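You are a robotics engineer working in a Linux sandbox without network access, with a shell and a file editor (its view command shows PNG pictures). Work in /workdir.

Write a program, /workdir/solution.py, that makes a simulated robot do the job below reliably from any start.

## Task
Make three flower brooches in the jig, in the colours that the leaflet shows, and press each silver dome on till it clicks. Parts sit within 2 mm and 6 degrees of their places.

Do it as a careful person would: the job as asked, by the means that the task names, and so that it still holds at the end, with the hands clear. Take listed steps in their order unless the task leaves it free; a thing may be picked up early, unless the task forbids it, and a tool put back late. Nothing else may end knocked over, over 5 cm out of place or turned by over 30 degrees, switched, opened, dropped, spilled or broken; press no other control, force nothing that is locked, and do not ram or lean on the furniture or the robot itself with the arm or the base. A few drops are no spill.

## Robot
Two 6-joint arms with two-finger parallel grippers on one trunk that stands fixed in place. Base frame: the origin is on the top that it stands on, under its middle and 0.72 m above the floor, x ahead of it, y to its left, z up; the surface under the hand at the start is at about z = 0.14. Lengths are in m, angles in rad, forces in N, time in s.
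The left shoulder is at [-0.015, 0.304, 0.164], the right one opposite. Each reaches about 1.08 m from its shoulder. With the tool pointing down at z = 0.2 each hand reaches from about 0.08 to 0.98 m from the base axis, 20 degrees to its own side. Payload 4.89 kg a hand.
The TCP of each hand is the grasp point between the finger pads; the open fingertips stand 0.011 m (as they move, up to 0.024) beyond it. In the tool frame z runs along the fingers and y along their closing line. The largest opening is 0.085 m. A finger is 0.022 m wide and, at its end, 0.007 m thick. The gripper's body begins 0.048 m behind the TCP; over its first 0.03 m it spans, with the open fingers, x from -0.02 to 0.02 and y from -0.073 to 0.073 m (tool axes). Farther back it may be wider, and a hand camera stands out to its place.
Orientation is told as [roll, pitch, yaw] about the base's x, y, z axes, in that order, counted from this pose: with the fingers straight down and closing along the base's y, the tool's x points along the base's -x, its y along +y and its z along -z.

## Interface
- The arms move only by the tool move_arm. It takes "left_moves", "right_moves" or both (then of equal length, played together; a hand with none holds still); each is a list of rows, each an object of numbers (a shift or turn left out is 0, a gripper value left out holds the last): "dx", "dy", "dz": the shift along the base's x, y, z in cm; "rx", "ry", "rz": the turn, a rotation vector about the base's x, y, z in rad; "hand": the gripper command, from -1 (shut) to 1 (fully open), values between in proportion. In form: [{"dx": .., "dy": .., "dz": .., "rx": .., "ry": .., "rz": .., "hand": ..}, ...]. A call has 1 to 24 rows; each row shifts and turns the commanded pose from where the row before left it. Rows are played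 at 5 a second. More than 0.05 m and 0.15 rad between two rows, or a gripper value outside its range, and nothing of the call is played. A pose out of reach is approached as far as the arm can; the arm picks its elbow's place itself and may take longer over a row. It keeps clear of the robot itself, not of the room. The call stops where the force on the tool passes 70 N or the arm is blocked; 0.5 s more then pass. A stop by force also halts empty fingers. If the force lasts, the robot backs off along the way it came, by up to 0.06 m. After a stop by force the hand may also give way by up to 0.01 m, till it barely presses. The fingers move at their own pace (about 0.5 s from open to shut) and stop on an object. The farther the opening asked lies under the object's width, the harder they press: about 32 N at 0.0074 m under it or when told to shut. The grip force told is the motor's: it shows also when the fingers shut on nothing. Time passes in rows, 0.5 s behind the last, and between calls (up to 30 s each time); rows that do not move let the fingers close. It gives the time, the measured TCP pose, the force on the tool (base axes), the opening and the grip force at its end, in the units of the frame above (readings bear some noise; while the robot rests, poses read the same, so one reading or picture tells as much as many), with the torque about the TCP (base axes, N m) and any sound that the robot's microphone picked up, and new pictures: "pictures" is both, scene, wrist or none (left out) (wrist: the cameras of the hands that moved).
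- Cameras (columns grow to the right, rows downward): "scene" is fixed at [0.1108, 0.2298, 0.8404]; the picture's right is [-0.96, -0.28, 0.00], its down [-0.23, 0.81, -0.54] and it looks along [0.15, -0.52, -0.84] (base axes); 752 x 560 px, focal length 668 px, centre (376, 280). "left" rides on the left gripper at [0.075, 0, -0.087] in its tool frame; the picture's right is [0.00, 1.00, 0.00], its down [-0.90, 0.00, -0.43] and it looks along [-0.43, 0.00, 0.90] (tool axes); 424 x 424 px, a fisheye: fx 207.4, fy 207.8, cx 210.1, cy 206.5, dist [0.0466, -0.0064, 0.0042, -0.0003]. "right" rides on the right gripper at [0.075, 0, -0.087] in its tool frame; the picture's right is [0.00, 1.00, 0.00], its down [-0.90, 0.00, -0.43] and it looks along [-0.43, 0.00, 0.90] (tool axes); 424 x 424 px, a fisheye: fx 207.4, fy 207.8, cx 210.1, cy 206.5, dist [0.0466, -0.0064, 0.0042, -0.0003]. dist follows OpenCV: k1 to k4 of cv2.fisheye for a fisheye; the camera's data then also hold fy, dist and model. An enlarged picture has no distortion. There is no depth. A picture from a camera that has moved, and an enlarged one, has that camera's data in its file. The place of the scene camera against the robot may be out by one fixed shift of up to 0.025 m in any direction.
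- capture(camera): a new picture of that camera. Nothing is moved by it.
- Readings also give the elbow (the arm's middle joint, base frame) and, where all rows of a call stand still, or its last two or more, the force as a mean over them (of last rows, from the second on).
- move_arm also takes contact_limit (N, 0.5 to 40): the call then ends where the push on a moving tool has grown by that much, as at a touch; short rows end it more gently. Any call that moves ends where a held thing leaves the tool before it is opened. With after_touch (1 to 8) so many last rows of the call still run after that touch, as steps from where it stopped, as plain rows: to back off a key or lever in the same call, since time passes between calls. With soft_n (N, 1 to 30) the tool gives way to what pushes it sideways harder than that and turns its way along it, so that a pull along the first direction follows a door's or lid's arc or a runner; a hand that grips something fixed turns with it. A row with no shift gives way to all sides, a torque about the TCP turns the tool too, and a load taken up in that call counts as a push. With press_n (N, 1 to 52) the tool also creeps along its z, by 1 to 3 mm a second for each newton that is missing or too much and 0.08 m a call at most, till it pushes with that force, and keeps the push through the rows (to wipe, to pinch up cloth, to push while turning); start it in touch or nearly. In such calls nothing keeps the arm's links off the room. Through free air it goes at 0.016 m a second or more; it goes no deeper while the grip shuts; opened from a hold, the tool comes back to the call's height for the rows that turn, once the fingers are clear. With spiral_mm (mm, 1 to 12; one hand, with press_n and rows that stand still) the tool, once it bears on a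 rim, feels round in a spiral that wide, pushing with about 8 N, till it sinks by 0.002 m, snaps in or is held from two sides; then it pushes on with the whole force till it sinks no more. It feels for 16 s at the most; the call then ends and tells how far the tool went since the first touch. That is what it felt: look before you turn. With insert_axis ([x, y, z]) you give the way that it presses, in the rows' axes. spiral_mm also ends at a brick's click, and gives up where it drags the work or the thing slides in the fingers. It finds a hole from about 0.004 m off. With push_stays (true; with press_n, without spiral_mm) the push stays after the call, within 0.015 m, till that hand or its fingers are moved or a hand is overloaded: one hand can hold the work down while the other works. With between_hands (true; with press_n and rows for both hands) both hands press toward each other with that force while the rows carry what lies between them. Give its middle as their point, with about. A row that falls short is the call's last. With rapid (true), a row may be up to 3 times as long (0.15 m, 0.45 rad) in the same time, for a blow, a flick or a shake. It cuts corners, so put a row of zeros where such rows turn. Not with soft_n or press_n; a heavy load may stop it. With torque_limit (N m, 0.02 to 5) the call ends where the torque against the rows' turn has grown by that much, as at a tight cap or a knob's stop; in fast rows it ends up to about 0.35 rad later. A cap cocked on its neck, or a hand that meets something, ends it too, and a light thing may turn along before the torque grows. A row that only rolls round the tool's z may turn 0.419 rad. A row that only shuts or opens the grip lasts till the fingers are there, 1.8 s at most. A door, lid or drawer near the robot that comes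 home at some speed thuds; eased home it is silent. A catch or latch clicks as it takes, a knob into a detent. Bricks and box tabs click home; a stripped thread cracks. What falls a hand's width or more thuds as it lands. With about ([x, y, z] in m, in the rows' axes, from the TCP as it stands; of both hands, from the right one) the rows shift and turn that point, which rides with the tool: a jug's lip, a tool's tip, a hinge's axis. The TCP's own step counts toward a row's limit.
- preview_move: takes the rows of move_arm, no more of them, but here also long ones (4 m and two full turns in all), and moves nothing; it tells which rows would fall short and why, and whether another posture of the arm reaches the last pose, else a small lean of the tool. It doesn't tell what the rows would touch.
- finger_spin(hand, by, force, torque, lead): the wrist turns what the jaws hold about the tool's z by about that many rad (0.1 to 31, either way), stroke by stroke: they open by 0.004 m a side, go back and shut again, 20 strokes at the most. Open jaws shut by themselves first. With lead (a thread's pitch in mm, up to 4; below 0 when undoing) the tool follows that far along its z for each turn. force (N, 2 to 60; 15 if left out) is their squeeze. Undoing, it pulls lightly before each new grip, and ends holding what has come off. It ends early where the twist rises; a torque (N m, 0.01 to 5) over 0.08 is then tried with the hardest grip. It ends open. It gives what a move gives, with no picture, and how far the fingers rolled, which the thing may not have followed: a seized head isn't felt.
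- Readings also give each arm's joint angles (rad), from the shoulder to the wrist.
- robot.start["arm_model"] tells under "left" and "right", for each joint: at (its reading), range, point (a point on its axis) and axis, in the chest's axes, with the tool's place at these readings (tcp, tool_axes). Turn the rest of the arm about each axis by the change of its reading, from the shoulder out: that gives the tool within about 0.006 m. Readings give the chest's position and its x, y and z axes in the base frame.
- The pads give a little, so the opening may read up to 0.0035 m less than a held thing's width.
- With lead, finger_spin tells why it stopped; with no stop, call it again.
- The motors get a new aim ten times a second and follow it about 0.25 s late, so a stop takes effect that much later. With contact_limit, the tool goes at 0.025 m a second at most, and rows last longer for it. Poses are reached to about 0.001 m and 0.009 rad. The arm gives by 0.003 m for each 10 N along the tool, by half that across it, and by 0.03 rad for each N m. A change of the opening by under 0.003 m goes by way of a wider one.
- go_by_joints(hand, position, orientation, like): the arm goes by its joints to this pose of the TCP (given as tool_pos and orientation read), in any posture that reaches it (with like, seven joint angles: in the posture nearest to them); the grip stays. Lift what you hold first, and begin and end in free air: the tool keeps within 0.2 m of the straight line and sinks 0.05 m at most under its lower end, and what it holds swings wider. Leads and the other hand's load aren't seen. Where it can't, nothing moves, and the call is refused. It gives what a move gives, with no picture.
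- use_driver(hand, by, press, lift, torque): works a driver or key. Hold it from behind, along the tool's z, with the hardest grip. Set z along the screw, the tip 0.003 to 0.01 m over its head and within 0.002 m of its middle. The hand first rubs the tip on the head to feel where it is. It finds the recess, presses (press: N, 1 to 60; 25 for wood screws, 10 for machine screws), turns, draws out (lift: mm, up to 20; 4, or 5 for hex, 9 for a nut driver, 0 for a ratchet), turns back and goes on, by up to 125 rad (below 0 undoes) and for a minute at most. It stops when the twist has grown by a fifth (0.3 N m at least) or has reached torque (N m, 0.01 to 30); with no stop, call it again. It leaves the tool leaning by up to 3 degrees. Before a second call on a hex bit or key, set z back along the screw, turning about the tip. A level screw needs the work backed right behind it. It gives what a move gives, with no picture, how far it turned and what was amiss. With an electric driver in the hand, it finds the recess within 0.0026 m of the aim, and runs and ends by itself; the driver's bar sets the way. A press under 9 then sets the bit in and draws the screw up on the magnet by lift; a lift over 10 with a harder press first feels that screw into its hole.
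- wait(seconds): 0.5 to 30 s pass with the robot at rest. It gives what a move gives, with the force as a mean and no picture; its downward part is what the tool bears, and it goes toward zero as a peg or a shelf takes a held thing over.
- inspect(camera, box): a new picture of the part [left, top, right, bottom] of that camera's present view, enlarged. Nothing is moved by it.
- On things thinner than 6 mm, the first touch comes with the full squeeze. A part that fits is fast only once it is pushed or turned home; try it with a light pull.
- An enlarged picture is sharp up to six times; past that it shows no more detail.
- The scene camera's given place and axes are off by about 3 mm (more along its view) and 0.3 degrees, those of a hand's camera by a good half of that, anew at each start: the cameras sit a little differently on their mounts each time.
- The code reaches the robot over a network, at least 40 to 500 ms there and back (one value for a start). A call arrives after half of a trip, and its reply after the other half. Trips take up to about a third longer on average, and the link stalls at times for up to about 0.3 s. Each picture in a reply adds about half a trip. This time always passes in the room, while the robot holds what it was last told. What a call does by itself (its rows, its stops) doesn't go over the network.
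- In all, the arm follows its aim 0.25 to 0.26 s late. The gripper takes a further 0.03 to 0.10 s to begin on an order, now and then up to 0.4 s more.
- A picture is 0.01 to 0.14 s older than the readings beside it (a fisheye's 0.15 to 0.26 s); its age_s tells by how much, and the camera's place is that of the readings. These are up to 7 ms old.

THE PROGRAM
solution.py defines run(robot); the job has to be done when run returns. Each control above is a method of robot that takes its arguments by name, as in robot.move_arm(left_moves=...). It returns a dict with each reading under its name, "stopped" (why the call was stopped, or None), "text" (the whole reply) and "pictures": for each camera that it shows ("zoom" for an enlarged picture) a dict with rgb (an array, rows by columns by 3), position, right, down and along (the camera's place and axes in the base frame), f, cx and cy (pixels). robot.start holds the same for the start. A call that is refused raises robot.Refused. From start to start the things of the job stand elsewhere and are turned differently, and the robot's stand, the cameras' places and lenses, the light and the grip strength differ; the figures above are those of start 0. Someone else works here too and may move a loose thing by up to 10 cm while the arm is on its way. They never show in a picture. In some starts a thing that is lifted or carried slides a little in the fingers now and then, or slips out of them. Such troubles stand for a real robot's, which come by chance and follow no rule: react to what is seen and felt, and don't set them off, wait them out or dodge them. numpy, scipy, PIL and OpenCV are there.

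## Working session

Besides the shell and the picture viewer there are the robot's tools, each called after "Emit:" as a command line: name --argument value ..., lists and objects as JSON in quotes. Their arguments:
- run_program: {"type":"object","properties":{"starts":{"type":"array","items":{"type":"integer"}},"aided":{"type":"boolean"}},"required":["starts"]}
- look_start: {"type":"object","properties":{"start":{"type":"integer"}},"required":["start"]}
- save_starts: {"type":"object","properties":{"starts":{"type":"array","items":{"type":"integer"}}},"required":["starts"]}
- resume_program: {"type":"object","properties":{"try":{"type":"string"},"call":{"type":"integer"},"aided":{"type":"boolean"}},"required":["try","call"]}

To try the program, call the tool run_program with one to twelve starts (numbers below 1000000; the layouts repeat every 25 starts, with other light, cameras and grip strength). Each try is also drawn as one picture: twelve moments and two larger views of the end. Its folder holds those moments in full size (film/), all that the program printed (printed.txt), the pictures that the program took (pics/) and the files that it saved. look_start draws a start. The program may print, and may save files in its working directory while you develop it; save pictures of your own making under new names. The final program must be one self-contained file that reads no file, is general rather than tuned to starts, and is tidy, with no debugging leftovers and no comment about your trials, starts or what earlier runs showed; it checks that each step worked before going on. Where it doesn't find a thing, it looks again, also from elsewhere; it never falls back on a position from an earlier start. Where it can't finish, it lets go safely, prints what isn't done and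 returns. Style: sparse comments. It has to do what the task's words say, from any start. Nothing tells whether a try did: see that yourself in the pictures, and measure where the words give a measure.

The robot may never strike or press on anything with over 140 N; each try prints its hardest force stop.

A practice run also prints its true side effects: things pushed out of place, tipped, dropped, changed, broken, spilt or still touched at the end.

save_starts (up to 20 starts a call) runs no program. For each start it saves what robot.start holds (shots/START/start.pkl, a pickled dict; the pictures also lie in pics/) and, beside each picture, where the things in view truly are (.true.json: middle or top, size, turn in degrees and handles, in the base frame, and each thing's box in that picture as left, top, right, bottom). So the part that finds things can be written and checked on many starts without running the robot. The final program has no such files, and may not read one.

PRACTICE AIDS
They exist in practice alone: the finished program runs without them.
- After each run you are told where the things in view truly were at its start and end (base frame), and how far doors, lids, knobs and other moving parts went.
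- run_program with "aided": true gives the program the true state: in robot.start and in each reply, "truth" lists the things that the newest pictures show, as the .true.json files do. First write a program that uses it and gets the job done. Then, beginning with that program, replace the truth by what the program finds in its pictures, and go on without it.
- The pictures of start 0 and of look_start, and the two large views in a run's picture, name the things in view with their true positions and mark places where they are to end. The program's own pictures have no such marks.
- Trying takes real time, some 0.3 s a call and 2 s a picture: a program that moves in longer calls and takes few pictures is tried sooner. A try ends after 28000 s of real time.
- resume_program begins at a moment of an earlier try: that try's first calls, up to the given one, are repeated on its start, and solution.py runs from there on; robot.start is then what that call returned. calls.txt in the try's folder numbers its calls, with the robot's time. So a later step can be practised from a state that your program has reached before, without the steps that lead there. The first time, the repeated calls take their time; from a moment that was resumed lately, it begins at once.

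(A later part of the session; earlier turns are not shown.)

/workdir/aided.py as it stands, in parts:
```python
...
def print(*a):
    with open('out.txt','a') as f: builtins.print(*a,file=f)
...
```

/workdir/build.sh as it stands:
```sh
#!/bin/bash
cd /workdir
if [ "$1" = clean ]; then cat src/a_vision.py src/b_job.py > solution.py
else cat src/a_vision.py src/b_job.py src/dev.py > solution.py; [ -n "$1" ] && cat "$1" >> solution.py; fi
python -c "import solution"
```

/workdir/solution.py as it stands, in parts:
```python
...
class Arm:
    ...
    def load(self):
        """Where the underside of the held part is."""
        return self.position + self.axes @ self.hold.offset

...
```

View /workdir/runs/026_start226/film.png

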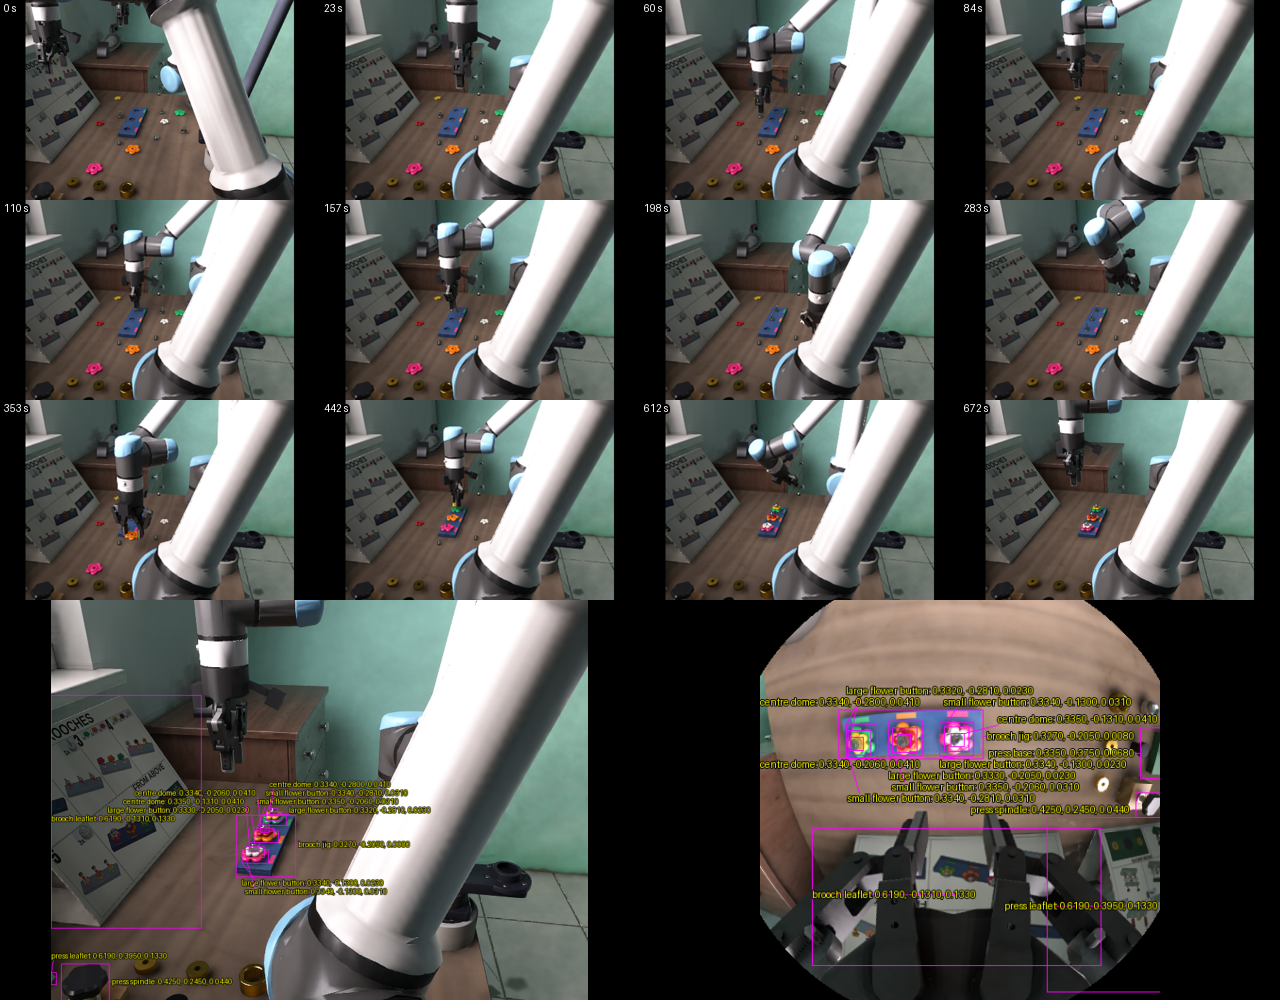

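Emit:
run_program --starts '[737,839,940,1042,1146,1247]'

```text
start 737: the program ran to its end; ended at 531 s after 456 calls; force stops 0; side effects: none; picture: runs/027_start737/film.png
truly, at the start (base frame, m): brooch back middle [0.292, -0.068, 0.016], turned 42.0 degrees; large flower button middle [0.433, -0.19, 0.004], turned 127.0 degrees; small flower button middle [0.185, -0.433, 0.004], turned 49.0 degrees; brooch back middle [0.088, -0.306, 0.016], turned 15.0 degrees; large flower button middle [0.394, 0.003, 0.004], turned -124.0 degrees; small flower button middle [0.405, -0.382, 0.004], turned 178.0 degrees; brooch back middle [0.426, -0.276, 0.016], turned 80.0 degrees; large flower button middle [0.473, -0.002, 0.004], turned -84.0 degrees; small flower button middle [0.206, -0.22, 0.004], turned -96.0 degrees; centre dome middle [0.368, -0.461, 0.006], turned 155.0 degrees; centre dome middle [0.268, -0.522, 0.006], turned -21.0 degrees; centre dome middle [0.262, -0.21, 0.006], turned 109.0 degrees; thumb nut middle [0.41, 0.1, 0.008], turned 180.0 degrees; press spindle middle [0.425, 0.195, 0.044], turned 180.0 degrees; brooch leaflet middle [0.619, -0.255, 0.133], turned -90.0 degrees; thumb nut middle [0.335, 0.1, 0.008], turned 180.0 degrees
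truly, at the end (base frame, m): brooch back middle [0.334, -0.256, 0.026], turned -14.0 degrees; large flower button middle [0.335, -0.179, 0.023], turned 53.0 degrees; small flower button middle [0.335, -0.179, 0.031], turned 55.0 degrees; brooch back middle [0.335, -0.18, 0.026], turned -7.0 degrees; large flower button middle [0.333, -0.256, 0.023], turned -164.0 degrees; small flower button middle [0.333, -0.255, 0.031], turned -164.0 degrees; brooch back middle [0.334, -0.33, 0.026], turned 57.0 degrees; large flower button middle [0.334, -0.331, 0.023], turned -89.0 degrees; small flower button middle [0.333, -0.33, 0.031], turned -161.0 degrees; centre dome middle [0.334, -0.33, 0.041], turned 163.0 degrees; centre dome middle [0.335, -0.18, 0.041], turned -27.0 degrees; centre dome middle [0.334, -0.256, 0.041], turned 77.0 degrees; brooch jig middle [0.327, -0.255, 0.008], turned -90.0 degrees; brooch leaflet middle [0.619, -0.255, 0.133], turned -90.0 degrees; press bridge middle [0.42, 0.525, 0.01], turned -90.0 degrees; ram plate middle [0.335, 0.525, 0.006], turned -90.0 degrees

start 839: the program ran to its end; ended at 672 s after 502 calls; force stops 0; side effects: none; picture: runs/027_start839/film.png
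truly, at the start (base frame, m): brooch back middle [0.182, -0.262, 0.016], turned -26.0 degrees; large flower button middle [0.465, -0.105, 0.004], turned -49.0 degrees; small flower button middle [0.182, -0.335, 0.004], turned 71.0 degrees; brooch back middle [0.259, -0.042, 0.016], turned 177.0 degrees; large flower button middle [0.479, -0.323, 0.004], turned -140.0 degrees; small flower button middle [0.209, -0.2, 0.004], turned 28.0 degrees; brooch back middle [0.464, -0.24, 0.016], turned 141.0 degrees; large flower button middle [0.127, -0.184, 0.004], turned -176.0 degrees; small flower button middle [0.363, -0.462, 0.004], turned 40.0 degrees; centre dome middle [0.227, -0.141, 0.006], turned 130.0 degrees; centre dome middle [0.325, -0.024, 0.006], turned 40.0 degrees; centre dome middle [0.191, -0.53, 0.006], turned -115.0 degrees; thumb nut middle [0.41, 0.1, 0.008], turned -180.0 degrees; press spindle middle [0.425, 0.195, 0.044], turned -180.0 degrees; thumb nut middle [0.335, 0.1, 0.008], turned -180.0 degrees; brooch leaflet middle [0.629, -0.312, 0.133], turned -89.0 degrees
truly, at the end (base frame, m): brooch back middle [0.335, -0.18, 0.026], turned -80.0 degrees; large flower button middle [0.335, -0.182, 0.023], turned -93.0 degrees; small flower button middle [0.335, -0.18, 0.031], turned 54.0 degrees; brooch back middle [0.334, -0.255, 0.026], turned 115.0 degrees; large flower button middle [0.334, -0.256, 0.023], turned -161.0 degrees; small flower button middle [0.335, -0.256, 0.031], turned -17.0 degrees; brooch back middle [0.335, -0.329, 0.026], turned 124.0 degrees; large flower button middle [0.334, -0.328, 0.023], turned 126.0 degrees; small flower button middle [0.335, -0.329, 0.031], turned 54.0 degrees; centre dome middle [0.335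, -0.329, 0.041], turned 72.0 degrees; centre dome middle [0.334, -0.255, 0.041], turned -16.0 degrees; centre dome middle [0.335, -0.18, 0.041], turned -138.0 degrees; brooch jig middle [0.327, -0.255, 0.008], turned -90.0 degrees; brooch leaflet middle [0.629, -0.312, 0.133], turned -89.0 degrees; press bridge middle [0.42, 0.525, 0.01], turned -90.0 degrees; ram plate middle [0.335, 0.525, 0.006], turned -90.0 degrees

start 940: the program ran to its end; ended at 573 s after 427 calls; force stops 1, the hardest at 70 N; side effects: none; picture: runs/027_start940/film.png
truly, at the start (base frame, m): brooch back middle [0.191, -0.27, 0.016], turned 140.0 degrees; large flower button middle [0.445, -0.054, 0.004], turned -49.0 degrees; small flower button middle [0.438, -0.473, 0.004], turned 83.0 degrees; brooch back middle [0.41, -0.316, 0.016], turned 83.0 degrees; large flower button middle [0.46, -0.247, 0.004], turned 43.0 degrees; small flower button middle [0.381, -0.513, 0.004], turned -78.0 degrees; brooch back middle [0.186, -0.174, 0.016], turned 94.0 degrees; large flower button middle [0.262, -0.095, 0.004], turned -108.0 degrees; small flower button middle [0.293, -0.442, 0.004], turned -126.0 degrees; centre dome middle [0.261, -0.213, 0.006], turned -147.0 degrees; centre dome middle [0.324, 0.029, 0.006], turned -34.0 degrees; centre dome middle [0.434, -0.369, 0.006], turned 8.0 degrees; thumb nut middle [0.41, 0.1, 0.008], turned -180.0 degrees; press spindle middle [0.425, 0.195, 0.044], turned -180.0 degrees; brooch leaflet middle [0.616, -0.257, 0.133], turned -91.0 degrees; thumb nut middle [0.335, 0.1, 0.008], turned -180.0 degrees
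truly, at the end (base frame, m): brooch back middle [0.334, -0.18, 0.026], turned 91.0 degrees; large flower button middle [0.333, -0.181, 0.023], turned -91.0 degrees; small flower button middle [0.333, -0.18, 0.031], turned -164.0 degrees; brooch back middle [0.333, -0.33, 0.026], turned 56.0 degrees; large flower button middle [0.335, -0.253, 0.023], turned 54.0 degrees; small flower button middle [0.335, -0.254, 0.031], turned -18.0 degrees; brooch back middle [0.335, -0.254, 0.026], turned 33.0 degrees; large flower button middle [0.332, -0.331, 0.023], turned -162.0 degrees; small flower button middle [0.332, -0.331, 0.031], turned -162.0 degrees; centre dome middle [0.335, -0.254, 0.041], turned -174.0 degrees; centre dome middle [0.334, -0.18, 0.041], turned -96.0 degrees; centre dome middle [0.333, -0.33, 0.041], turned -62.0 degrees; brooch jig middle [0.327, -0.255, 0.008], turned -90.0 degrees; brooch leaflet middle [0.616, -0.257, 0.133], turned -91.0 degrees; press bridge middle [0.42, 0.525, 0.01], turned -90.0 degrees; ram plate middle [0.335, 0.525, 0.006], turned -90.0 degrees

start 1042: the program ran to its end; ended at 633 s after 456 calls; force stops 0; side effects: none; picture: runs/027_start1042/film.png
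truly, at the start (base frame, m): brooch back middle [0.221, -0.431, 0.016], turned 37.0 degrees; large flower button middle [0.406, -0.15, 0.004], turned -118.0 degrees; small flower button middle [0.418, -0.489, 0.004], turned 179.0 degrees; brooch back middle [0.105, -0.277, 0.016], turned -112.0 degrees; large flower button middle [0.178, -0.216, 0.004], turned 44.0 degrees; small flower button middle [0.464, -0.272, 0.004], turned 129.0 degrees; brooch back middle [0.475, -0.446, 0.016], turned 160.0 degrees; large flower button middle [0.308, -0.12, 0.004], turned 55.0 degrees; small flower button middle [0.132, -0.507, 0.004], turned -96.0 degrees; centre dome middle [0.484, -0.188, 0.006], turned -54.0 degrees; centre dome middle [0.19, -0.549, 0.006], turned -31.0 degrees; centre dome middle [0.262, -0.502, 0.006], turned -4.0 degrees; press spindle middle [0.425, 0.095, 0.044], turned -180.0 degrees; thumb nut middle [0.41, 0.0, 0.008], turned -180.0 degrees; thumb nut middle [0.335, 0.0, 0.008], turned -180.0 degrees; upper die middle [0.33, 0.075, 0.017], turned -90.0 degrees
truly, at the end (base frame, m): brooch back middle [0.334, -0.43, 0.026], turned 34.0 degrees; large flower button middle [0.333, -0.28, 0.023], turned -164.0 degrees; small flower button middle [0.333, -0.28, 0.031], turned -164.0 degrees; brooch back middle [0.334, -0.279, 0.026], turned -148.0 degrees; large flower button middle [0.335, -0.355, 0.023], turned -16.0 degrees; small flower button middle [0.333, -0.354, 0.031], turned 128.0 degrees; brooch back middle [0.334, -0.354, 0.026], turned 167.0 degrees; large flower button middle [0.335, -0.429, 0.023], turned 52.0 degrees; small flower button middle [0.335, -0.431, 0.031], turned -92.0 degrees; centre dome middle [0.334,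 -0.354, 0.041], turned -76.0 degrees; centre dome middle [0.334, -0.279, 0.041], turned 10.0 degrees; centre dome middle [0.334, -0.43, 0.041], turned 13.0 degrees; brooch jig middle [0.327, -0.355, 0.008], turned -90.0 degrees; brooch leaflet middle [0.626, -0.357, 0.133], turned -91.0 degrees; press bridge middle [0.42, 0.425, 0.01], turned -90.0 degrees; ram plate middle [0.335, 0.425, 0.006], turned -90.0 degrees

start 1146: the program ran to its end; ended at 605 s after 496 calls; force stops 0; side effects: none; picture: runs/027_start1146/film.png
truly, at the start (base frame, m): brooch back middle [0.4, -0.287, 0.016], turned -148.0 degrees; large flower button middle [0.372, -0.095, 0.004], turned -147.0 degrees; small flower button middle [0.236, -0.389, 0.004], turned -107.0 degrees; brooch back middle [0.456, -0.382, 0.016], turned -51.0 degrees; large flower button middle [0.442, -0.191, 0.004], turned -130.0 degrees; small flower button middle [0.134, -0.21, 0.004], turned 103.0 degrees; brooch back middle [0.245, -0.328, 0.016], turned 111.0 degrees; large flower button middle [0.247, -0.069, 0.004], turned 75.0 degrees; small flower button middle [0.33, -0.45, 0.004], turned 23.0 degrees; centre dome middle [0.468, -0.267, 0.006], turned 18.0 degrees; centre dome middle [0.097, -0.314, 0.006], turned 44.0 degrees; centre dome middle [0.343, -0.513, 0.006], turned -95.0 degrees; brooch leaflet middle [0.614, -0.277, 0.133], turned -92.0 degrees; hand vacuum middle [0.63, -0.869, 0.216], turned -86.0 degrees; hand vacuum power button middle [0.635, -0.949, 0.292], slid to -0.0 (shut 0.0, open 0.002); press spindle middle [0.425, 0.195, 0.044], turned 180.0 degrees
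truly, at the end (base frame, m): brooch back middle [0.334, -0.331, 0.026], turned -146.0 degrees; large flower button middle [0.332, -0.181, 0.023], turned -166.0 degrees; small flower button middle [0.333, -0.181, 0.031], turned -93.0 degrees; brooch back middle [0.333, -0.181, 0.026], turned -57.0 degrees; large flower button middle [0.334, -0.255, 0.023], turned -164.0 degrees; small flower button middle [0.335, -0.254, 0.031], turned 52.0 degrees; brooch back middle [0.335, -0.255, 0.026], turned 80.0 degrees; large flower button middle [0.335, -0.33, 0.023], turned 52.0 degrees; small flower button middle [0.334, -0.331, 0.031], turned 52.0 degrees; centre dome middle [0.334, -0.331, 0.041], turned -3.0 degrees; centre dome middle [0.335, -0.255, 0.041], turned 10.0 degrees; centre dome middle [0.333, -0.181, 0.041], turned -38.0 degrees; brooch jig middle [0.327, -0.255, 0.008], turned -90.0 degrees; brooch leaflet middle [0.614, -0.277, 0.133], turned -92.0 degrees; press bridge middle [0.42, 0.525, 0.01], turned -90.0 degrees; ram plate middle [0.335, 0.525, 0.006], turned -90.0 degrees
truly, parts that move: hand vacuum power button slides from 0 (shut) to 2 (open) mm: -0 at the start, -0 to -0 on the way, -0 at the end

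start 1247: the program ran to its end; ended at 711 s after 478 calls; force stops 0; side effects: none; picture: runs/027_start1247/film.png
truly, at the start (base frame, m): brooch back middle [0.408, -0.268, 0.016], turned 22.0 degrees; large flower button middle [0.138, -0.297, 0.004], turned -91.0 degrees; small flower button middle [0.182, -0.579, 0.004], turned -134.0 degrees; brooch back middle [0.47, -0.228, 0.016], turned 98.0 degrees; large flower button middle [0.366, -0.088, 0.004], turned 4.0 degrees; small flower button middle [0.373, -0.634, 0.004], turned -98.0 degrees; brooch back middle [0.27, -0.524, 0.016], turned -87.0 degrees; large flower button middle [0.199, -0.092, 0.004], turned 128.0 degrees; small flower button middle [0.239, -0.34, 0.004], turned -4.0 degrees; centre dome middle [0.199, -0.26, 0.006], turned 170.0 degrees; centre dome middle [0.306, -0.614, 0.006], turned -69.0 degrees; centre dome middle [0.19, -0.412, 0.006], turned 56.0 degrees; press spindle middle [0.425, 0.095, 0.044], turned -180.0 degrees; spindle block middle [0.425, 0.095, 0.02], turned -90.0 degrees; press leaflet middle [0.619, 0.245, 0.133], turned -90.0 degrees; thumb nut middle [0.41, 0.0, 0.008], turned -180.0 degrees
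truly, at the end (base frame, m): brooch back middle [0.334, -0.355, 0.026], turned -3.0 degrees; large flower button middle [0.333, -0.282, 0.023], turned -92.0 degrees; small flower button middle [0.333, -0.281, 0.031], turned -90.0 degrees; brooch back middle [0.333, -0.281, 0.026], turned 81.0 degrees; large flower button middle [0.335, -0.355, 0.023], turned -19.0 degrees; small flower button middle [0.333, -0.355, 0.031], turned -163.0 degrees; brooch back middle [0.333, -0.43, 0.026], turned -62.0 degrees; large flower button middle [0.334, -0.429, 0.023], turned 53.0 degrees; small flower button middle [0.335, -0.431, 0.031], turned -18.0 degrees; centre dome middle [0.334, -0.355, 0.041], turned 120.0 degrees; centre dome middle [0.333, -0.281, 0.041], turned -1.0 degrees; centre dome middle [0.333, -0.43, 0.041], turned 48.0 degrees; brooch jig middle [0.327, -0.355, 0.008], turned -90.0 degrees; brooch leaflet middle [0.628, -0.339, 0.133], turned -89.0 degrees; press bridge middle [0.42, 0.425, 0.01], turned -90.0 degrees; ram plate middle [0.335, 0.425, 0.006], turned -90.0 degrees
```

```bash
cd /workdir && for d in runs/027_*; do echo "== $d"; cat $d/printed.txt | head; done; cat runs/027_start940/calls.txt | awk '{printf "%s:%s:%s  ", $1,$2,substr($4,1,1)} END{print ""}' | fold -w 200; grep -v -E '^[0-9]+ [0-9.]+ s [a-z_]+$' runs/027_start940/calls.txt | head; cat src/dev.py
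```

```text
== runs/027_start1042
== runs/027_start1146
== runs/027_start1247
== runs/027_start737
== runs/027_start839
== runs/027_start940
1:3.2:m  2:6.1:m  3:6.3:i  4:7.3:i  5:7.7:i  6:8.1:i  7:8.6:i  8:9.0:i  9:9.4:i  10:9.8:i  11:10.3:i  12:10.8:i  13:11.2:i  14:11.6:i  15:12.0:i  16:12.5:i  17:15.0:m  18:15.2:i  19:16.2:i  20:16.6:i 
 21:17.1:i  22:17.5:i  23:17.9:i  24:18.3:i  25:18.8:i  26:21.2:m  27:21.4:i  28:22.4:i  29:22.8:i  30:23.2:i  31:25.5:m  32:25.7:i  33:26.8:i  34:27.2:i  35:27.7:i  36:30.2:m  37:30.5:i  38:31.4:i  3
9:31.8:i  40:32.2:i  41:32.6:i  42:33.1:i  43:35.4:m  44:35.6:i  45:36.6:i  46:37.0:i  47:37.5:i  48:37.9:i  49:41.7:m  50:41.9:i  51:45.5:m  52:45.7:i  53:48.3:m  54:48.5:i  55:54.1:m  56:56.1:m  57:
56.3:i  58:59.3:m  59:59.5:i  60:63.2:m  61:63.4:i  62:63.8:i  63:64.7:p  64:66.0:m  65:68.3:m  66:72.7:m  67:72.9:i  68:75.4:m  69:77.5:m  70:78.5:m  71:79.5:m  72:79.8:i  73:81.2:m  74:82.9:m  75:84
.5:m  76:85.5:m  77:85.7:i  78:88.1:m  79:89.0:m  80:91.5:m  81:93.2:m  82:94.1:m  83:95.2:m  84:96.5:m  85:97.4:m  86:97.6:i  87:98.0:p  88:99.1:m  89:102.1:m  90:102.3:i  91:104.0:m  92:107.0:m  93:
107.2:i  94:107.8:i  95:108.2:i  96:108.7:p  97:109.6:m  98:111.9:m  99:112.2:i  100:114.7:m  101:117.0:m  102:117.9:m  103:118.8:m  104:119.7:m  105:120.6:m  106:121.7:m  107:121.9:i  108:123.3:m  10
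9:125.8:m  110:128.2:m  111:131.1:m  112:132.3:m  113:133.8:m  114:134.1:p  115:135.0:m  116:136.7:m  117:136.9:i  118:139.4:m  119:141.7:m  120:142.6:m  121:143.7:m  122:143.9:i  123:145.3:m  124:148
.0:m  125:148.9:m  126:149.1:i  127:151.5:m  128:152.4:m  129:154.3:m  130:156.3:m  131:157.2:m  132:158.3:m  133:159.6:m  134:160.6:m  135:160.8:i  136:161.2:p  137:162.4:m  138:165.3:m  139:165.5:i 
 140:168.2:m  141:170.3:m  142:171.2:m  143:172.1:m  144:173.0:m  145:174.3:m  146:174.5:i  147:176.0:m  148:178.9:m  149:179.8:m  150:180.0:i  151:182.6:m  152:183.6:m  153:184.5:m  154:185.4:m  155:
186.3:m  156:187.2:m  157:189.0:m  158:189.9:m  159:191.6:m  160:193.7:m  161:194.6:m  162:195.9:m  163:197.2:m  164:198.2:m  165:198.4:i  166:198.7:p  167:200.1:m  168:202.4:m  169:202.6:i  170:205.1
:m  171:207.4:m  172:208.3:m  173:209.3:m  174:210.2:m  175:211.1:m  176:212.7:m  177:212.9:i  178:214.4:m  179:216.9:m  180:217.8:m  181:218.1:i  182:220.5:m  183:221.4:m  184:222.3:m  185:223.3:m  1
86:225.2:m  187:230.7:m  188:231.6:m  189:232.5:m  190:234.0:m  191:235.3:m  192:236.2:m  193:236.4:i  194:236.9:p  195:238.0:m  196:239.5:m  197:243.8:m  198:244.1:i  199:246.6:m  200:248.7:m  201:24
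9.6:m  202:250.5:m  203:251.4:m  204:252.3:m  205:254.1:m  206:254.3:i  207:255.8:m  208:257.8:m  209:258.9:m  210:259.8:m  211:260.0:i  212:262.4:m  213:263.3:m  214:265.6:m  215:270.3:m  216:271.2:m
  217:272.3:m  218:273.6:m  219:275.3:m  220:275.5:i  221:275.9:p  222:277.1:m  223:279.1:m  224:283.4:m  225:283.6:i  226:286.1:m  227:288.3:m  228:289.3:m  229:290.9:m  230:291.2:i  231:292.6:m  232
:293.8:m  233:295.8:m  234:296.7:m  235:296.9:i  236:299.0:m  237:300.7:m  238:305.9:m  239:306.9:m  240:308.0:m  241:309.3:m  242:310.2:m  243:310.6:i  244:311.0:p  245:312.1:m  246:314.2:m  247:314.
4:i  248:316.9:m  249:319.1:m  250:320.0:m  251:321.6:m  252:321.8:i  253:323.4:m  254:324.6:m  255:327.1:m  256:329.9:m  257:331.0:m  258:332.5:m  259:332.8:p  260:333.7:m  261:335.2:m  262:339.5:m  
263:339.7:i  264:342.2:m  265:344.3:m  266:345.2:m  267:346.9:m  268:347.1:i  269:348.5:m  270:349.4:m  271:351.4:m  272:352.2:m  273:352.5:i  274:355.3:m  275:357.0:m  276:360.4:m  277:361.3:m  278:3
62.2:m  279:363.3:m  280:364.5:m  281:366.4:m  282:366.6:i  283:367.0:p  284:368.1:m  285:370.6:m  286:375.0:m  287:375.2:i  288:377.7:m  289:379.9:m  290:380.8:m  291:382.4:m  292:382.6:i  293:384.1:
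m  294:385.3:m  295:388.0:m  296:388.9:m  297:389.1:i  298:391.7:m  299:393.6:m  300:396.9:m  301:397.9:m  302:399.0:m  303:400.1:m  304:401.1:m  305:401.3:i  306:401.8:p  307:402.9:m  308:404.8:m  30
9:409.1:m  310:409.3:i  311:412.0:m  312:414.1:m  313:415.1:m  314:416.0:m  315:417.1:m  316:418.2:m  317:420.9:m  318:421.1:p  319:422.2:m  320:427.2:m  321:431.5:m  322:431.7:i  323:434.2:m  324:436
.4:m  325:437.2:m  326:438.1:m  327:440.1:m  328:440.4:i  329:441.9:m  330:443.3:m  331:447.4:m  332:448.3:m  333:448.5:i  334:450.6:m  335:451.5:m  336:453.4:m  337:457.5:m  338:458.4:m  339:459.5:m 
 340:460.6:m  341:461.5:m  342:461.7:i  343:462.3:p  344:463.4:m  345:466.1:m  346:470.4:m  347:470.6:i  348:473.3:m  349:475.4:m  350:476.4:m  351:477.4:m  352:477.6:i  353:479.1:m  354:481.2:m  355:
484.0:m  356:484.9:m  357:485.1:i  358:486.9:m  359:487.9:m  360:488.8:m  361:489.7:m  362:491.4:m  363:494.6:m  364:495.5:m  365:496.6:m  366:497.7:m  367:498.6:m  368:498.8:i  369:499.2:p  370:500.4
:m  371:501.9:m  372:502.1:i  373:504.6:m  374:506.9:m  375:507.8:m  376:509.3:m  377:509.5:i  378:510.9:m  379:512.5:m  380:513.4:m  381:513.6:i  382:516.1:m  383:517.1:m  384:518.0:m  385:520.1:m  3
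86:522.4:m  387:523.3:m  388:524.4:m  389:525.5:m  390:526.4:m  391:526.6:i  392:527.1:p  393:528.2:m  394:530.8:m  395:535.3:m  396:535.5:i  397:538.0:m  398:540.1:m  399:541.0:m  400:542.1:m  401:54
2.3:i  402:543.8:m  403:545.2:m  404:547.7:m  405:548.6:m  406:548.8:i  407:551.0:m  408:552.0:m  409:552.9:m  410:553.8:m  411:554.7:m  412:555.6:m  413:557.7:m  414:560.2:m  415:561.1:m  416:562.2:m
  417:563.3:m  418:564.2:m  419:564.4:i  420:566.1:m  421:566.3:i  422:567.6:m  423:567.8:i  424:569.2:m  425:569.4:i  426:570.7:m  427:572.9:m  


# ---------------- development shim ----------------
import builtins, pickle, time, traceback, sys
_LOG=[]; _J=[None]
def log(*a):
    t=_J[0].arm.reply.get('t',0) if _J[0] else 0
    with open('out.txt','a') as f: builtins.print('%6.1f c%d'%(t,_Proxy.n),*a,file=f)
def mm(x): return np.round(np.asarray(x,float)*1000,1).tolist()
class _Proxy:
    n=0; pics=0
    def __init__(s,r): s._r=r; s.start=r.start; s.Refused=r.Refused
    def __getattr__(s,name):
        def f(**k):
            r=getattr(s._r,name)(**k); _Proxy.n+=1
            if name=='inspect':
                a=_J[0].arm; _Proxy.pics+=1; fr=sys._getframe(2); fr=fr.f_back if fr.f_code.co_name=='look' else fr; fr=fr.f_back if fr.f_code.co_name=='look_down' else fr
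                r['pictures']['zoom']['id']=_Proxy.pics-1
                _LOG.append(dict(n=_Proxy.n,tag=fr.f_code.co_name,pos=a.position,ori=a.reply['right_orientation'],w=a.opening,fix=a.fix.copy(),fits=[],truth=r.get('truth')))
            elif name=='preview_move':
                if 'fall short' in r['text']: log('    preview',r['text'][:100].replace('\n',' '))
            else:
                with open('moves.txt','a') as g: builtins.print(_Proxy.n,sys._getframe(2).f_code.co_name,sys._getframe(3).f_code.co_name,len(k.get('right_moves',[])),mm(r['right_tool_pos']),r['right_orientation'],r['right_ft_force'],r['right_grip_width'],(r['stopped'] or '')[:150],file=g)
                ex=[l[:260] for l in r['text'].split('\n') if not l.startswith(('left','right_','right joints','chest','t:','head','The '))]
                ex=[l for l in ex if 'changed by as much' not in l and 'hardest press of base' not in l]
                if r['stopped'] or [l for l in ex if l and 'stops so far' not in l] or 'heard' in r['text'] or 'out of reach' in r['text'] or 'spiral_mm' in k: log('    !',sys._getframe(2).f_code.co_name,mm(r['right_tool_pos']),r['right_ft_force'],r['right_grip_width'],ex)
            return r
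        return f
_fit=fit_part
def fit_part(view,kind,guess,reach,axes=LEVEL):
    p=_fit(view,kind,guess,reach,axes); who=sys._getframe(1).f_code.co_name; i=view.picture.get('id')
    if i is not None:
        _LOG[i]['fits'].append((kind.name,np.array(guess),p.position.copy(),p.yaw,p.score,p.colour))
        if who!='<genexpr>' : log('  fit',who,'#%d'%i,kind.name,p.colour,'s%.2f'%p.score,'at',mm(p.position),'d',mm(p.position-guess),'yaw %.1f'%math.degrees(wrap(p.yaw+PI/2,FIFTH)) if kind.petal else '')
    return p
def _trace(cls,name,show=lambda s,*a:'',after=lambda s,r:r):
    f=getattr(cls,name)
    def g(s,*a,**k):
        log('>',name,show(s,*a))
        try: r=f(s,*a,**k)
        except (Lost,Blocked) as e: log('<',name,type(e).__name__.upper(),mm(_J[0].arm.position)); raise
        t=after(s,r)
        if t is not None: log('<',name,t)
        pickle.dump(_LOG,open('log.pkl','wb'))
        return r
    setattr(cls,name,g)
_id=Bench.identify
def _identify(s,guess,*a):
    n=len(s.parts); r=_id(s,guess,*a); F=_LOG[-1]['fits']
    log('  id #%d'%(len(_LOG)-1),mm(guess[:2]),[round(f[4],2) for f in F],'->',*([s.parts[-1].kind.name,s.parts[-1].colour] if len(s.parts)>n else [])); return r
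Bench.identify=_identify
_sj=Job.sight_jig
def _sight(s,v):
    r=_sj(s,v); log('  jig',mm(r[0][:2]),'s%.2f'%r[1]); return r
Job.sight_jig=_sight
_ff=fit_fallen
def fit_fallen(views,kind,ray,fl):
    p=_ff(views,kind,ray,fl); i=views[0].picture['id']
    _LOG[i]['fallen']=(kind.name,ray,p.position.copy(),p.axis.copy(),p.yaw,p.score)
    log('  fallen #%d'%i,kind.name,p.colour,'s%.2f'%p.score,mm(p.position),'tilt %.0f toward %.0f'%(math.degrees(math.acos(min(1,p.axis[2]))),math.degrees(math.atan2(p.axis[1],p.axis[0])))); return p
_trace(Bench,'find_fallen',lambda s,p,c:(p.kind.name,p.colour,mm(c[:2])),lambda s,r:len(s.parts))
_trace(Bench,'scan',lambda s,c,h:(mm(c[:2]),h))
_trace(Bench,'find_jig',after=lambda s,r:(r,mm(s.jig) if r else '',round(s.jig_yaw,4),mm(s.arm.fix),sorted((p.kind.name[0]+p.colour[:1]) for p in s.parts)))
_trace(Job,'read_leaflet',after=lambda s,r:[(p.colour,round(math.degrees(wrap(p.yaw+PI/2,FIFTH)),1),round(p.score,2)) for d in r for p in d.values()])
_trace(Job,'add',lambda s,k,i:'===== %s %d'%(k.name,i))
_trace(Job,'pick_up',lambda s,p:(p.kind.name,p.colour,mm(p.position),'d%.3f'%apart(p.position,s.arm.base)),lambda s,r:None if r else 'FAIL')
_trace(Job,'seize',lambda s,p,g:(round(math.degrees(g.yaw)),round(math.degrees(g.pitch)),mm(g.position),'crowd %.2f'%s.bench.crowding(g,p)),lambda s,r:(r,mm(s.arm.position),s.arm.opening,mm(s.arm.hold.offset) if r else ''))
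_trace(Job,'set_down'); _trace(Job,'press'); _trace(Bench,'follow_jig',after=lambda s,r:(mm(s.jig),s.jig_yaw)); _trace(Job,'straighten',lambda s,p,e:math.degrees(e))
_trace(Job,'fit',after=lambda s,r:None if r else 'FAIL'); _trace(Job,'sits',after=lambda s,r:None if r else 'FAIL')
_lg=Arm.let_go
def _let(s,*a):
    if s.hold: log('  let go at',mm(s.load),s.reply['right_ft_force'])
    _lg(s,*a)
Arm.let_go=_let
_init=Job.__init__
def _i(s,r): _init(s,r); _J[0]=s
Job.__init__=_i
_run=run
def run(robot):
    t0=time.process_time()
    try: _run(_Proxy(robot))
    except Exception: log(traceback.format_exc()); print(traceback.format_exc()[-700:])
    pickle.dump(_LOG,open('log.pkl','wb')); b=_J[0].bench
    cv2.imwrite('map.png',np.dstack([b.blue,b.table,0*b.table]).astype(np.uint8)*200)
    print('calls',_Proxy.n,'pics',_Proxy.pics,'cpu',round(time.process_time()-t0),'layers',[len(x) for x in b.stacks])
```

View /workdir/runs/027_start940/film.png

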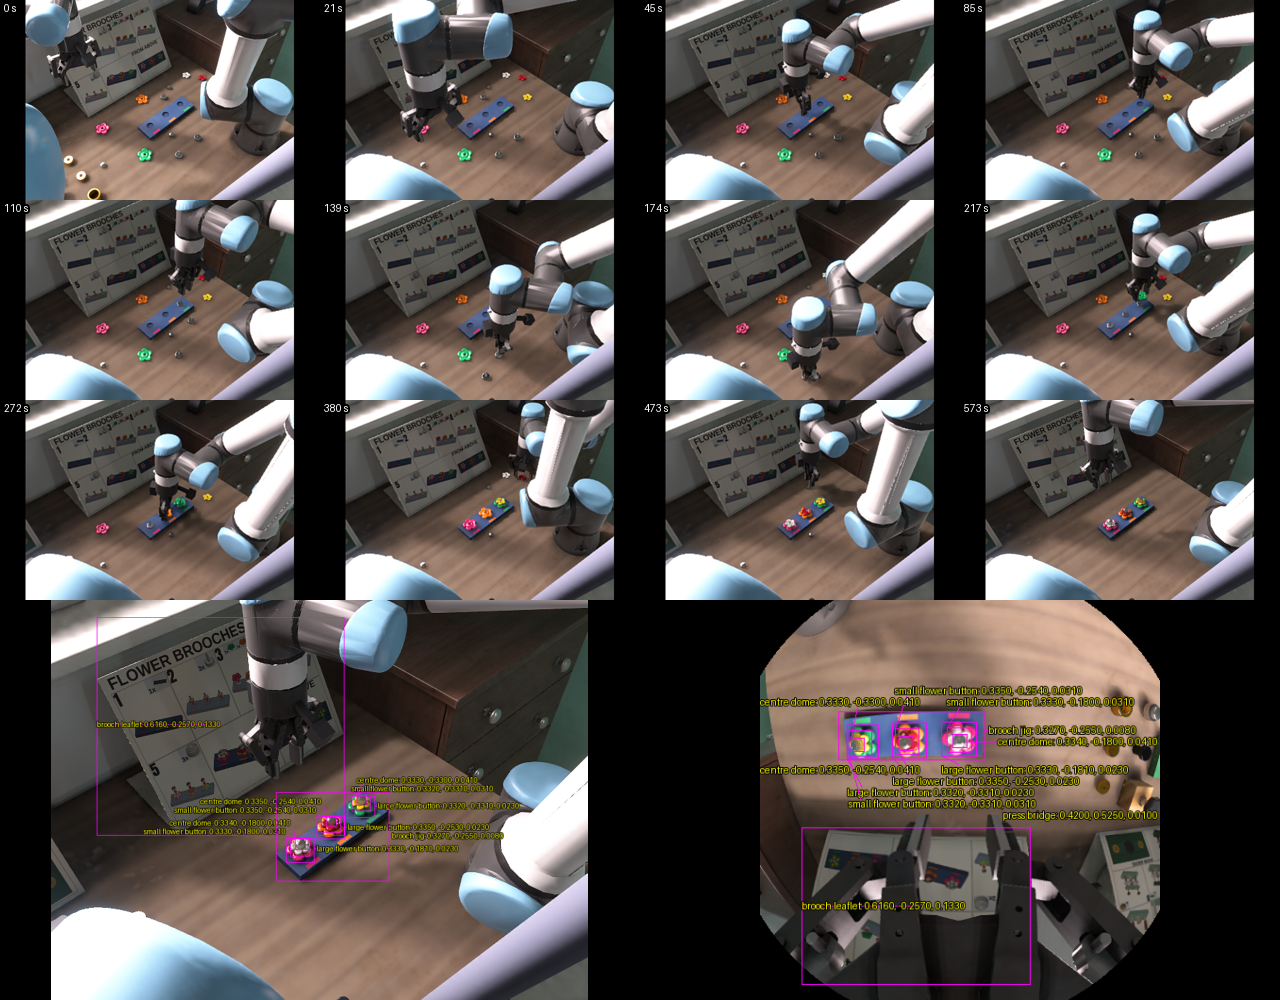

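```bash
cd /workdir && ls runs/027_start940/pics | grep png | tr '\n' ' ' | fold -w 200 | tail -5; cat mont.py
```

```text
062_zoom.png 066_zoom.png 069_zoom.png 071_zoom.png 072_zoom.png 079_zoom.png 085_zoom.png 091_zoom.png 102_zoom.png 106_zoom.png 110_zoom.png 111_zoom.png 112_zoom.png 117_zoom.png 126_zoom.png 138_z
oom.png 144_zoom.png 149_zoom.png 159_zoom.png 164_zoom.png 172_zoom.png 176_zoom.png 193_zoom.png 197_zoom.png 206_zoom.png 211_zoom.png 224_zoom.png 230_zoom.png 238_zoom.png 244_zoom.png 254_zoom.p
ng 259_zoom.png 265_zoom.png 270_zoom.png 279_zoom.png 283_zoom.png 288_zoom.png 300_zoom.png 306_zoom.png 311_zoom.png 321_zoom.png 326_zoom.png 332_zoom.png 337_zoom.png 346_zoom.png 351_zoom.png 36
4_zoom.png 370_zoom.png 376_zoom.png 385_zoom.png 390_zoom.png 396_zoom.png 401_zoom.png 413_zoom.png 417_zoom.png 422_zoom.png 426_zoom.png 437_zoom.png 442_zoom.png 447_zoom.png 452_zoom.png 466_zoo
m.png 468_zoom.png 470_zoom.png 472_zoom.png import sys,cv2,numpy as np
def mont(ims,cols,out,labels=None,size=None):
    ims=[cv2.imread(i) if isinstance(i,str) else i.copy() for i in ims]
    if size: ims=[cv2.resize(i,(size,int(size*i.shape[0]/i.shape[1])),interpolation=cv2.INTER_AREA if size<i.shape[1] else cv2.INTER_CUBIC) for i in ims]
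    H=max(i.shape[0] for i in ims);W=max(i.shape[1] for i in ims)
    rows=(len(ims)+cols-1)//cols
    M=np.zeros((rows*H,cols*W,3),np.uint8)
    for k,i in enumerate(ims):
        if i.ndim==2: i=cv2.cvtColor(i,cv2.COLOR_GRAY2BGR)
        if labels: cv2.putText(i,str(labels[k]),(3,14),0,.45,(0,255,255),1)
        M[k//cols*H:k//cols*H+i.shape[0],k%cols*W:k%cols*W+i.shape[1]]=i
    cv2.imwrite(out,M)
if __name__=='__main__':
    f=sys.argv[3:]
    mont(f,int(sys.argv[2]),sys.argv[1],[x.split('/')[-1][:-4] for x in f])
```

```bash
cd /workdir && cp solution.py old/solution_clean_026_027.py && cd runs/027_start940/pics && python /workdir/mont.py /workdir/v/a.png 3 321_zoom.png 326_zoom.png 332_zoom.png 337_zoom.png 346_zoom.png 351_zoom.png && for k in 326 332 337 346 351; do python -c "
import json;d=json.load(open('${k}_zoom.json'));print($k,d.get('position'),d.get('along'))"; done; cd /workdir && ./build.sh
```

```text
326 [0.3401, -0.4442, 0.1724] [0.2126, -0.3721, -0.9035]
332 [0.34, -0.4461, 0.1103] [0.2165, -0.3791, -0.8997]
337 [0.2583, -0.254, 0.1617] [0.4301, 0.0029, -0.9028]
346 [0.2866, -0.2567, 0.1889] [0.4239, 0.0007, -0.9057]
351 [0.3699, -0.51, 0.1738] [0.3754, 0.2046, -0.904]
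```

View /workdir/v/a.png

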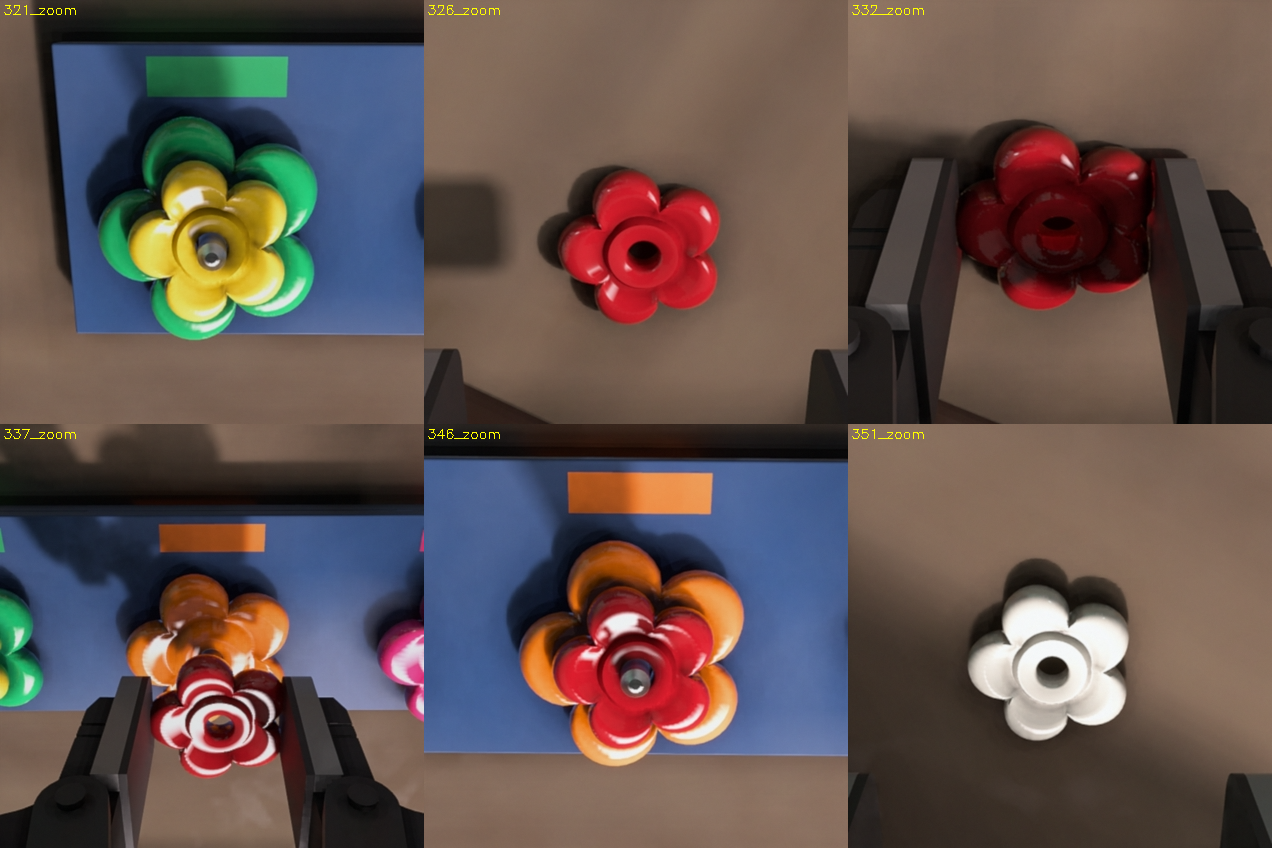

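Emit:
run_program --starts '[940]'

```text
start 940: the program ran to its end; ended at 588 s after 446 calls; force stops 0; side effects: none; picture: runs/028_start940/film.png
truly, at the start (base frame, m): brooch back middle [0.191, -0.27, 0.016], turned 140.0 degrees; large flower button middle [0.445, -0.054, 0.004], turned -49.0 degrees; small flower button middle [0.438, -0.473, 0.004], turned 83.0 degrees; brooch back middle [0.41, -0.316, 0.016], turned 83.0 degrees; large flower button middle [0.46, -0.247, 0.004], turned 43.0 degrees; small flower button middle [0.381, -0.513, 0.004], turned -78.0 degrees; brooch back middle [0.186, -0.174, 0.016], turned 94.0 degrees; large flower button middle [0.262, -0.095, 0.004], turned -108.0 degrees; small flower button middle [0.293, -0.442, 0.004], turned -126.0 degrees; centre dome middle [0.261, -0.213, 0.006], turned -147.0 degrees; centre dome middle [0.324, 0.029, 0.006], turned -34.0 degrees; centre dome middle [0.434, -0.369, 0.006], turned 8.0 degrees; thumb nut middle [0.41, 0.1, 0.008], turned -180.0 degrees; press spindle middle [0.425, 0.195, 0.044], turned -180.0 degrees; brooch leaflet middle [0.616, -0.257, 0.133], turned -91.0 degrees; thumb nut middle [0.335, 0.1, 0.008], turned -180.0 degrees
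truly, at the end (base frame, m): brooch back middle [0.332, -0.18, 0.026], turned 89.0 degrees; large flower button middle [0.332, -0.181, 0.023], turned -89.0 degrees; small flower button middle [0.333, -0.18, 0.031], turned 55.0 degrees; brooch back middle [0.333, -0.331, 0.026], turned 56.0 degrees; large flower button middle [0.333, -0.255, 0.023], turned 54.0 degrees; small flower button middle [0.333, -0.256, 0.031], turned -19.0 degrees; brooch back middle [0.333, -0.255, 0.026], turned 32.0 degrees; large flower button middle [0.332, -0.331, 0.023], turned -163.0 degrees; small flower button middle [0.333, -0.331, 0.031], turned -90.0 degrees; centre dome middle [0.333, -0.255, 0.041], turned -178.0 degrees; centre dome middle [0.332, -0.18, 0.041], turned -74.0 degrees; centre dome middle [0.333, -0.331, 0.041], turned -62.0 degrees; brooch jig middle [0.326, -0.255, 0.008], turned -89.0 degrees; brooch leaflet middle [0.616, -0.257, 0.133], turned -91.0 degrees; press bridge middle [0.42, 0.525, 0.01], turned -90.0 degrees; ram plate middle [0.335, 0.525, 0.006], turned -90.0 degrees
calls 446 pics 109 cpu 19 layers [4, 4, 4]
```

```bash
cd /workdir && grep -n -A45 "===== small flower 2" runs/028_start940/out.txt | cut -c1-260 | head -60; for k in 351 364 370; do python -c "
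import json;d=json.load(open('runs/027_start940/pics/${k}_zoom.json'));print($k,d.get('position'),d.get('along'))"; done
```

```text
181: 408.3 c309 > add ===== small flower 2
182- 408.3 c309 > pick_up ('small flower', 'white', [436.9, -472.2, 0.0], 'd0.380')
183- 416.3 c314   fit pick_up #83 small flower white s0.85 at [437.0, -473.0, 0.0] d [0.1, -0.8, 0.0] yaw 29.1
184- 416.3 c314 > seize (389, 0, [437.5, -473.9, 23.9], 'crowd 0.73')
185- 423.6 c319   fit seize #84 small flower white s0.74 at [436.0, -472.3, 0.0] d [-1.0, 0.7, 0.0] yaw 29.1
186- 423.6 c319 < seize (True, [437.7, -473.5, 24.1], 0.0332, [0.8, 1.8, 24.1])
187- 426.7 c321 > fit 
188- 430.3 c324   jig [-1.3, -0.2] s0.47
189- 430.3 c324   fit track #85 small flower white s0.62 at [332.8, -180.2, 51.4] d [0.0, -0.4, 0.9] yaw 0.9
190- 440.1 c332     ! <genexpr> [333.0, -181.2, 51.1] [0.6, -0.2, 0.1] 0.0332 []
191- 444.6 c333   let go at [332.3, -179.8, 26.9] [0.9, 0.5, 1.5]
192- 445.7 c334 > sits 
193- 447.7 c337   jig [-1.4, 0.1] s0.61
194- 447.7 c337   fit sits #86 small flower white s0.84 at [332.1, -179.9, 26.8] d [0.6, -0.5, 0.0] yaw -1.4
195- 447.7 c337   fit sits #86 large flower pink s0.75 at [332.4, -179.1, 18.5] d [0.9, 0.3, 0.0] yaw -1.6
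196- 447.7 c337   fit sits #86 small flower white s0.84 at [332.1, -179.9, 26.8] d [0.6, -0.5, 0.0] yaw -1.4
197- 447.7 c337 > add ===== dome 0
198- 447.7 c337 > pick_up ('dome', '', [432.6, -368.4, 0.0], 'd0.376')
199- 456.7 c342   fit pick_up #87 dome  s0.68 at [432.5, -368.9, 0.0] d [-0.1, -0.5, 0.0] 
200- 456.7 c342 > seize (68, 0, [432.5, -368.9, 25.9], 'crowd 0.23')
201- 463.9 c347   fit seize #88 dome  s0.62 at [431.4, -368.4, 0.0] d [-1.1, 0.5, 0.0] 
202- 463.9 c347 < seize (True, [432.4, -369.1, 26.4], 0.0175, [-0.3, 0.0, 26.4])
203- 467.7 c349 > fit 
204- 471.3 c352   jig [0.0, -0.3] s0.49
205- 471.3 c352   fit track #89 dome  s0.48 at [332.1, -328.3, 49.0] d [0.0, 0.2, 0.0] 
206- 479.5 c359     ! <genexpr> [332.2, -330.8, 60.8] [1.2, -0.1, 2.0] 0.0175 ['heard: snap']
207- 483.1 c360   let go at [332.8, -330.8, 34.8] [0.3, -0.7, 0.5]
208- 484.2 c361 > sits 
209- 486.2 c364   jig [0.2, 0.1] s0.64
210- 486.2 c364   fit sits #90 dome  s0.64 at [332.2, -330.1, 34.5] d [-0.8, -0.7, 0.0] 
211- 486.2 c364   fit sits #90 large flower green s0.75 at [332.3, -329.7, 18.5] d [-0.7, -0.3, 0.0] yaw -1.0
212- 486.2 c364   fit sits #90 small flower yellow s0.77 at [331.7, -329.9, 26.8] d [-1.3, -0.5, 0.0] yaw 0.0
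213- 486.2 c364 > add ===== dome 1
214- 486.2 c364 > pick_up ('dome', '', [258.9, -211.9, 0.0], 'd0.288')
215- 489.5 c368   fit pick_up #91 dome  s0.63 at [259.7, -212.7, 0.0] d [0.8, -0.8, 0.0] 
216- 489.5 c368 > seize (26, 0, [259.7, -212.7, 25.9], 'crowd 0.00')
217- 497.3 c374   fit seize #92 dome  s0.58 at [259.4, -212.1, 0.0] d [-0.3, 0.6, 0.0] 
218- 497.3 c374 < seize (True, [259.0, -213.4, 26.1], 0.0175, [-0.9, 0.0, 26.1])
219- 499.0 c375 > fit 
220- 501.5 c378   jig [-0.5, -0.6] s0.46
221- 501.5 c378   fit track #93 dome  s0.45 at [332.8, -254.2, 50.6] d [-0.0, 0.3, 2.4] 
222- 510.6 c386     ! <genexpr> [332.3, -255.6, 59.1] [0.5, 0.4, 2.2] 0.0175 ['heard: snap']
223- 514.2 c387   let go at [332.0, -255.6, 36.1] [0.1, 1.8, -0.4]
224- 515.7 c388 > sits 
225- 517.8 c391   jig [-0.8, -0.2] s0.60
226- 517.8 c391   fit sits #94 dome  s0.63 at [331.5, -255.1, 34.5] d [-0.6, -0.4, 0.0] 
351 [0.3699, -0.51, 0.1738] [0.3754, 0.2046, -0.904]
364 [0.4644, -0.4042, 0.1726] [-0.1754, -0.3888, -0.9045]
370 [0.4664, -0.404, 0.1114] [-0.1787, -0.3869, -0.9047]
```

```bash
cd /workdir && python - <<'E'
import re
for l in open('runs/028_start940/moves.txt'):
    m=re.findall(r'\[([^\]]*)\]',l)
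    f=[float(x) for x in m[2].split(',')]
    if max(map(abs,f))>9: print(l[:200].strip())
E
```

```text
(no output)
```

```bash
cd /workdir && cat > solution.py <<'E'
def run(robot):
    s = robot.start
    print(s['text'][:1500])
    print({k: s[k] for k in s if k.startswith('right_') or k == 'stopped'})
    robot.capture(camera='right')
    robot.inspect(camera='right', box=[120, 150, 300, 330])
    robot.capture(camera='scene')
E
```

```text
(no output)
```

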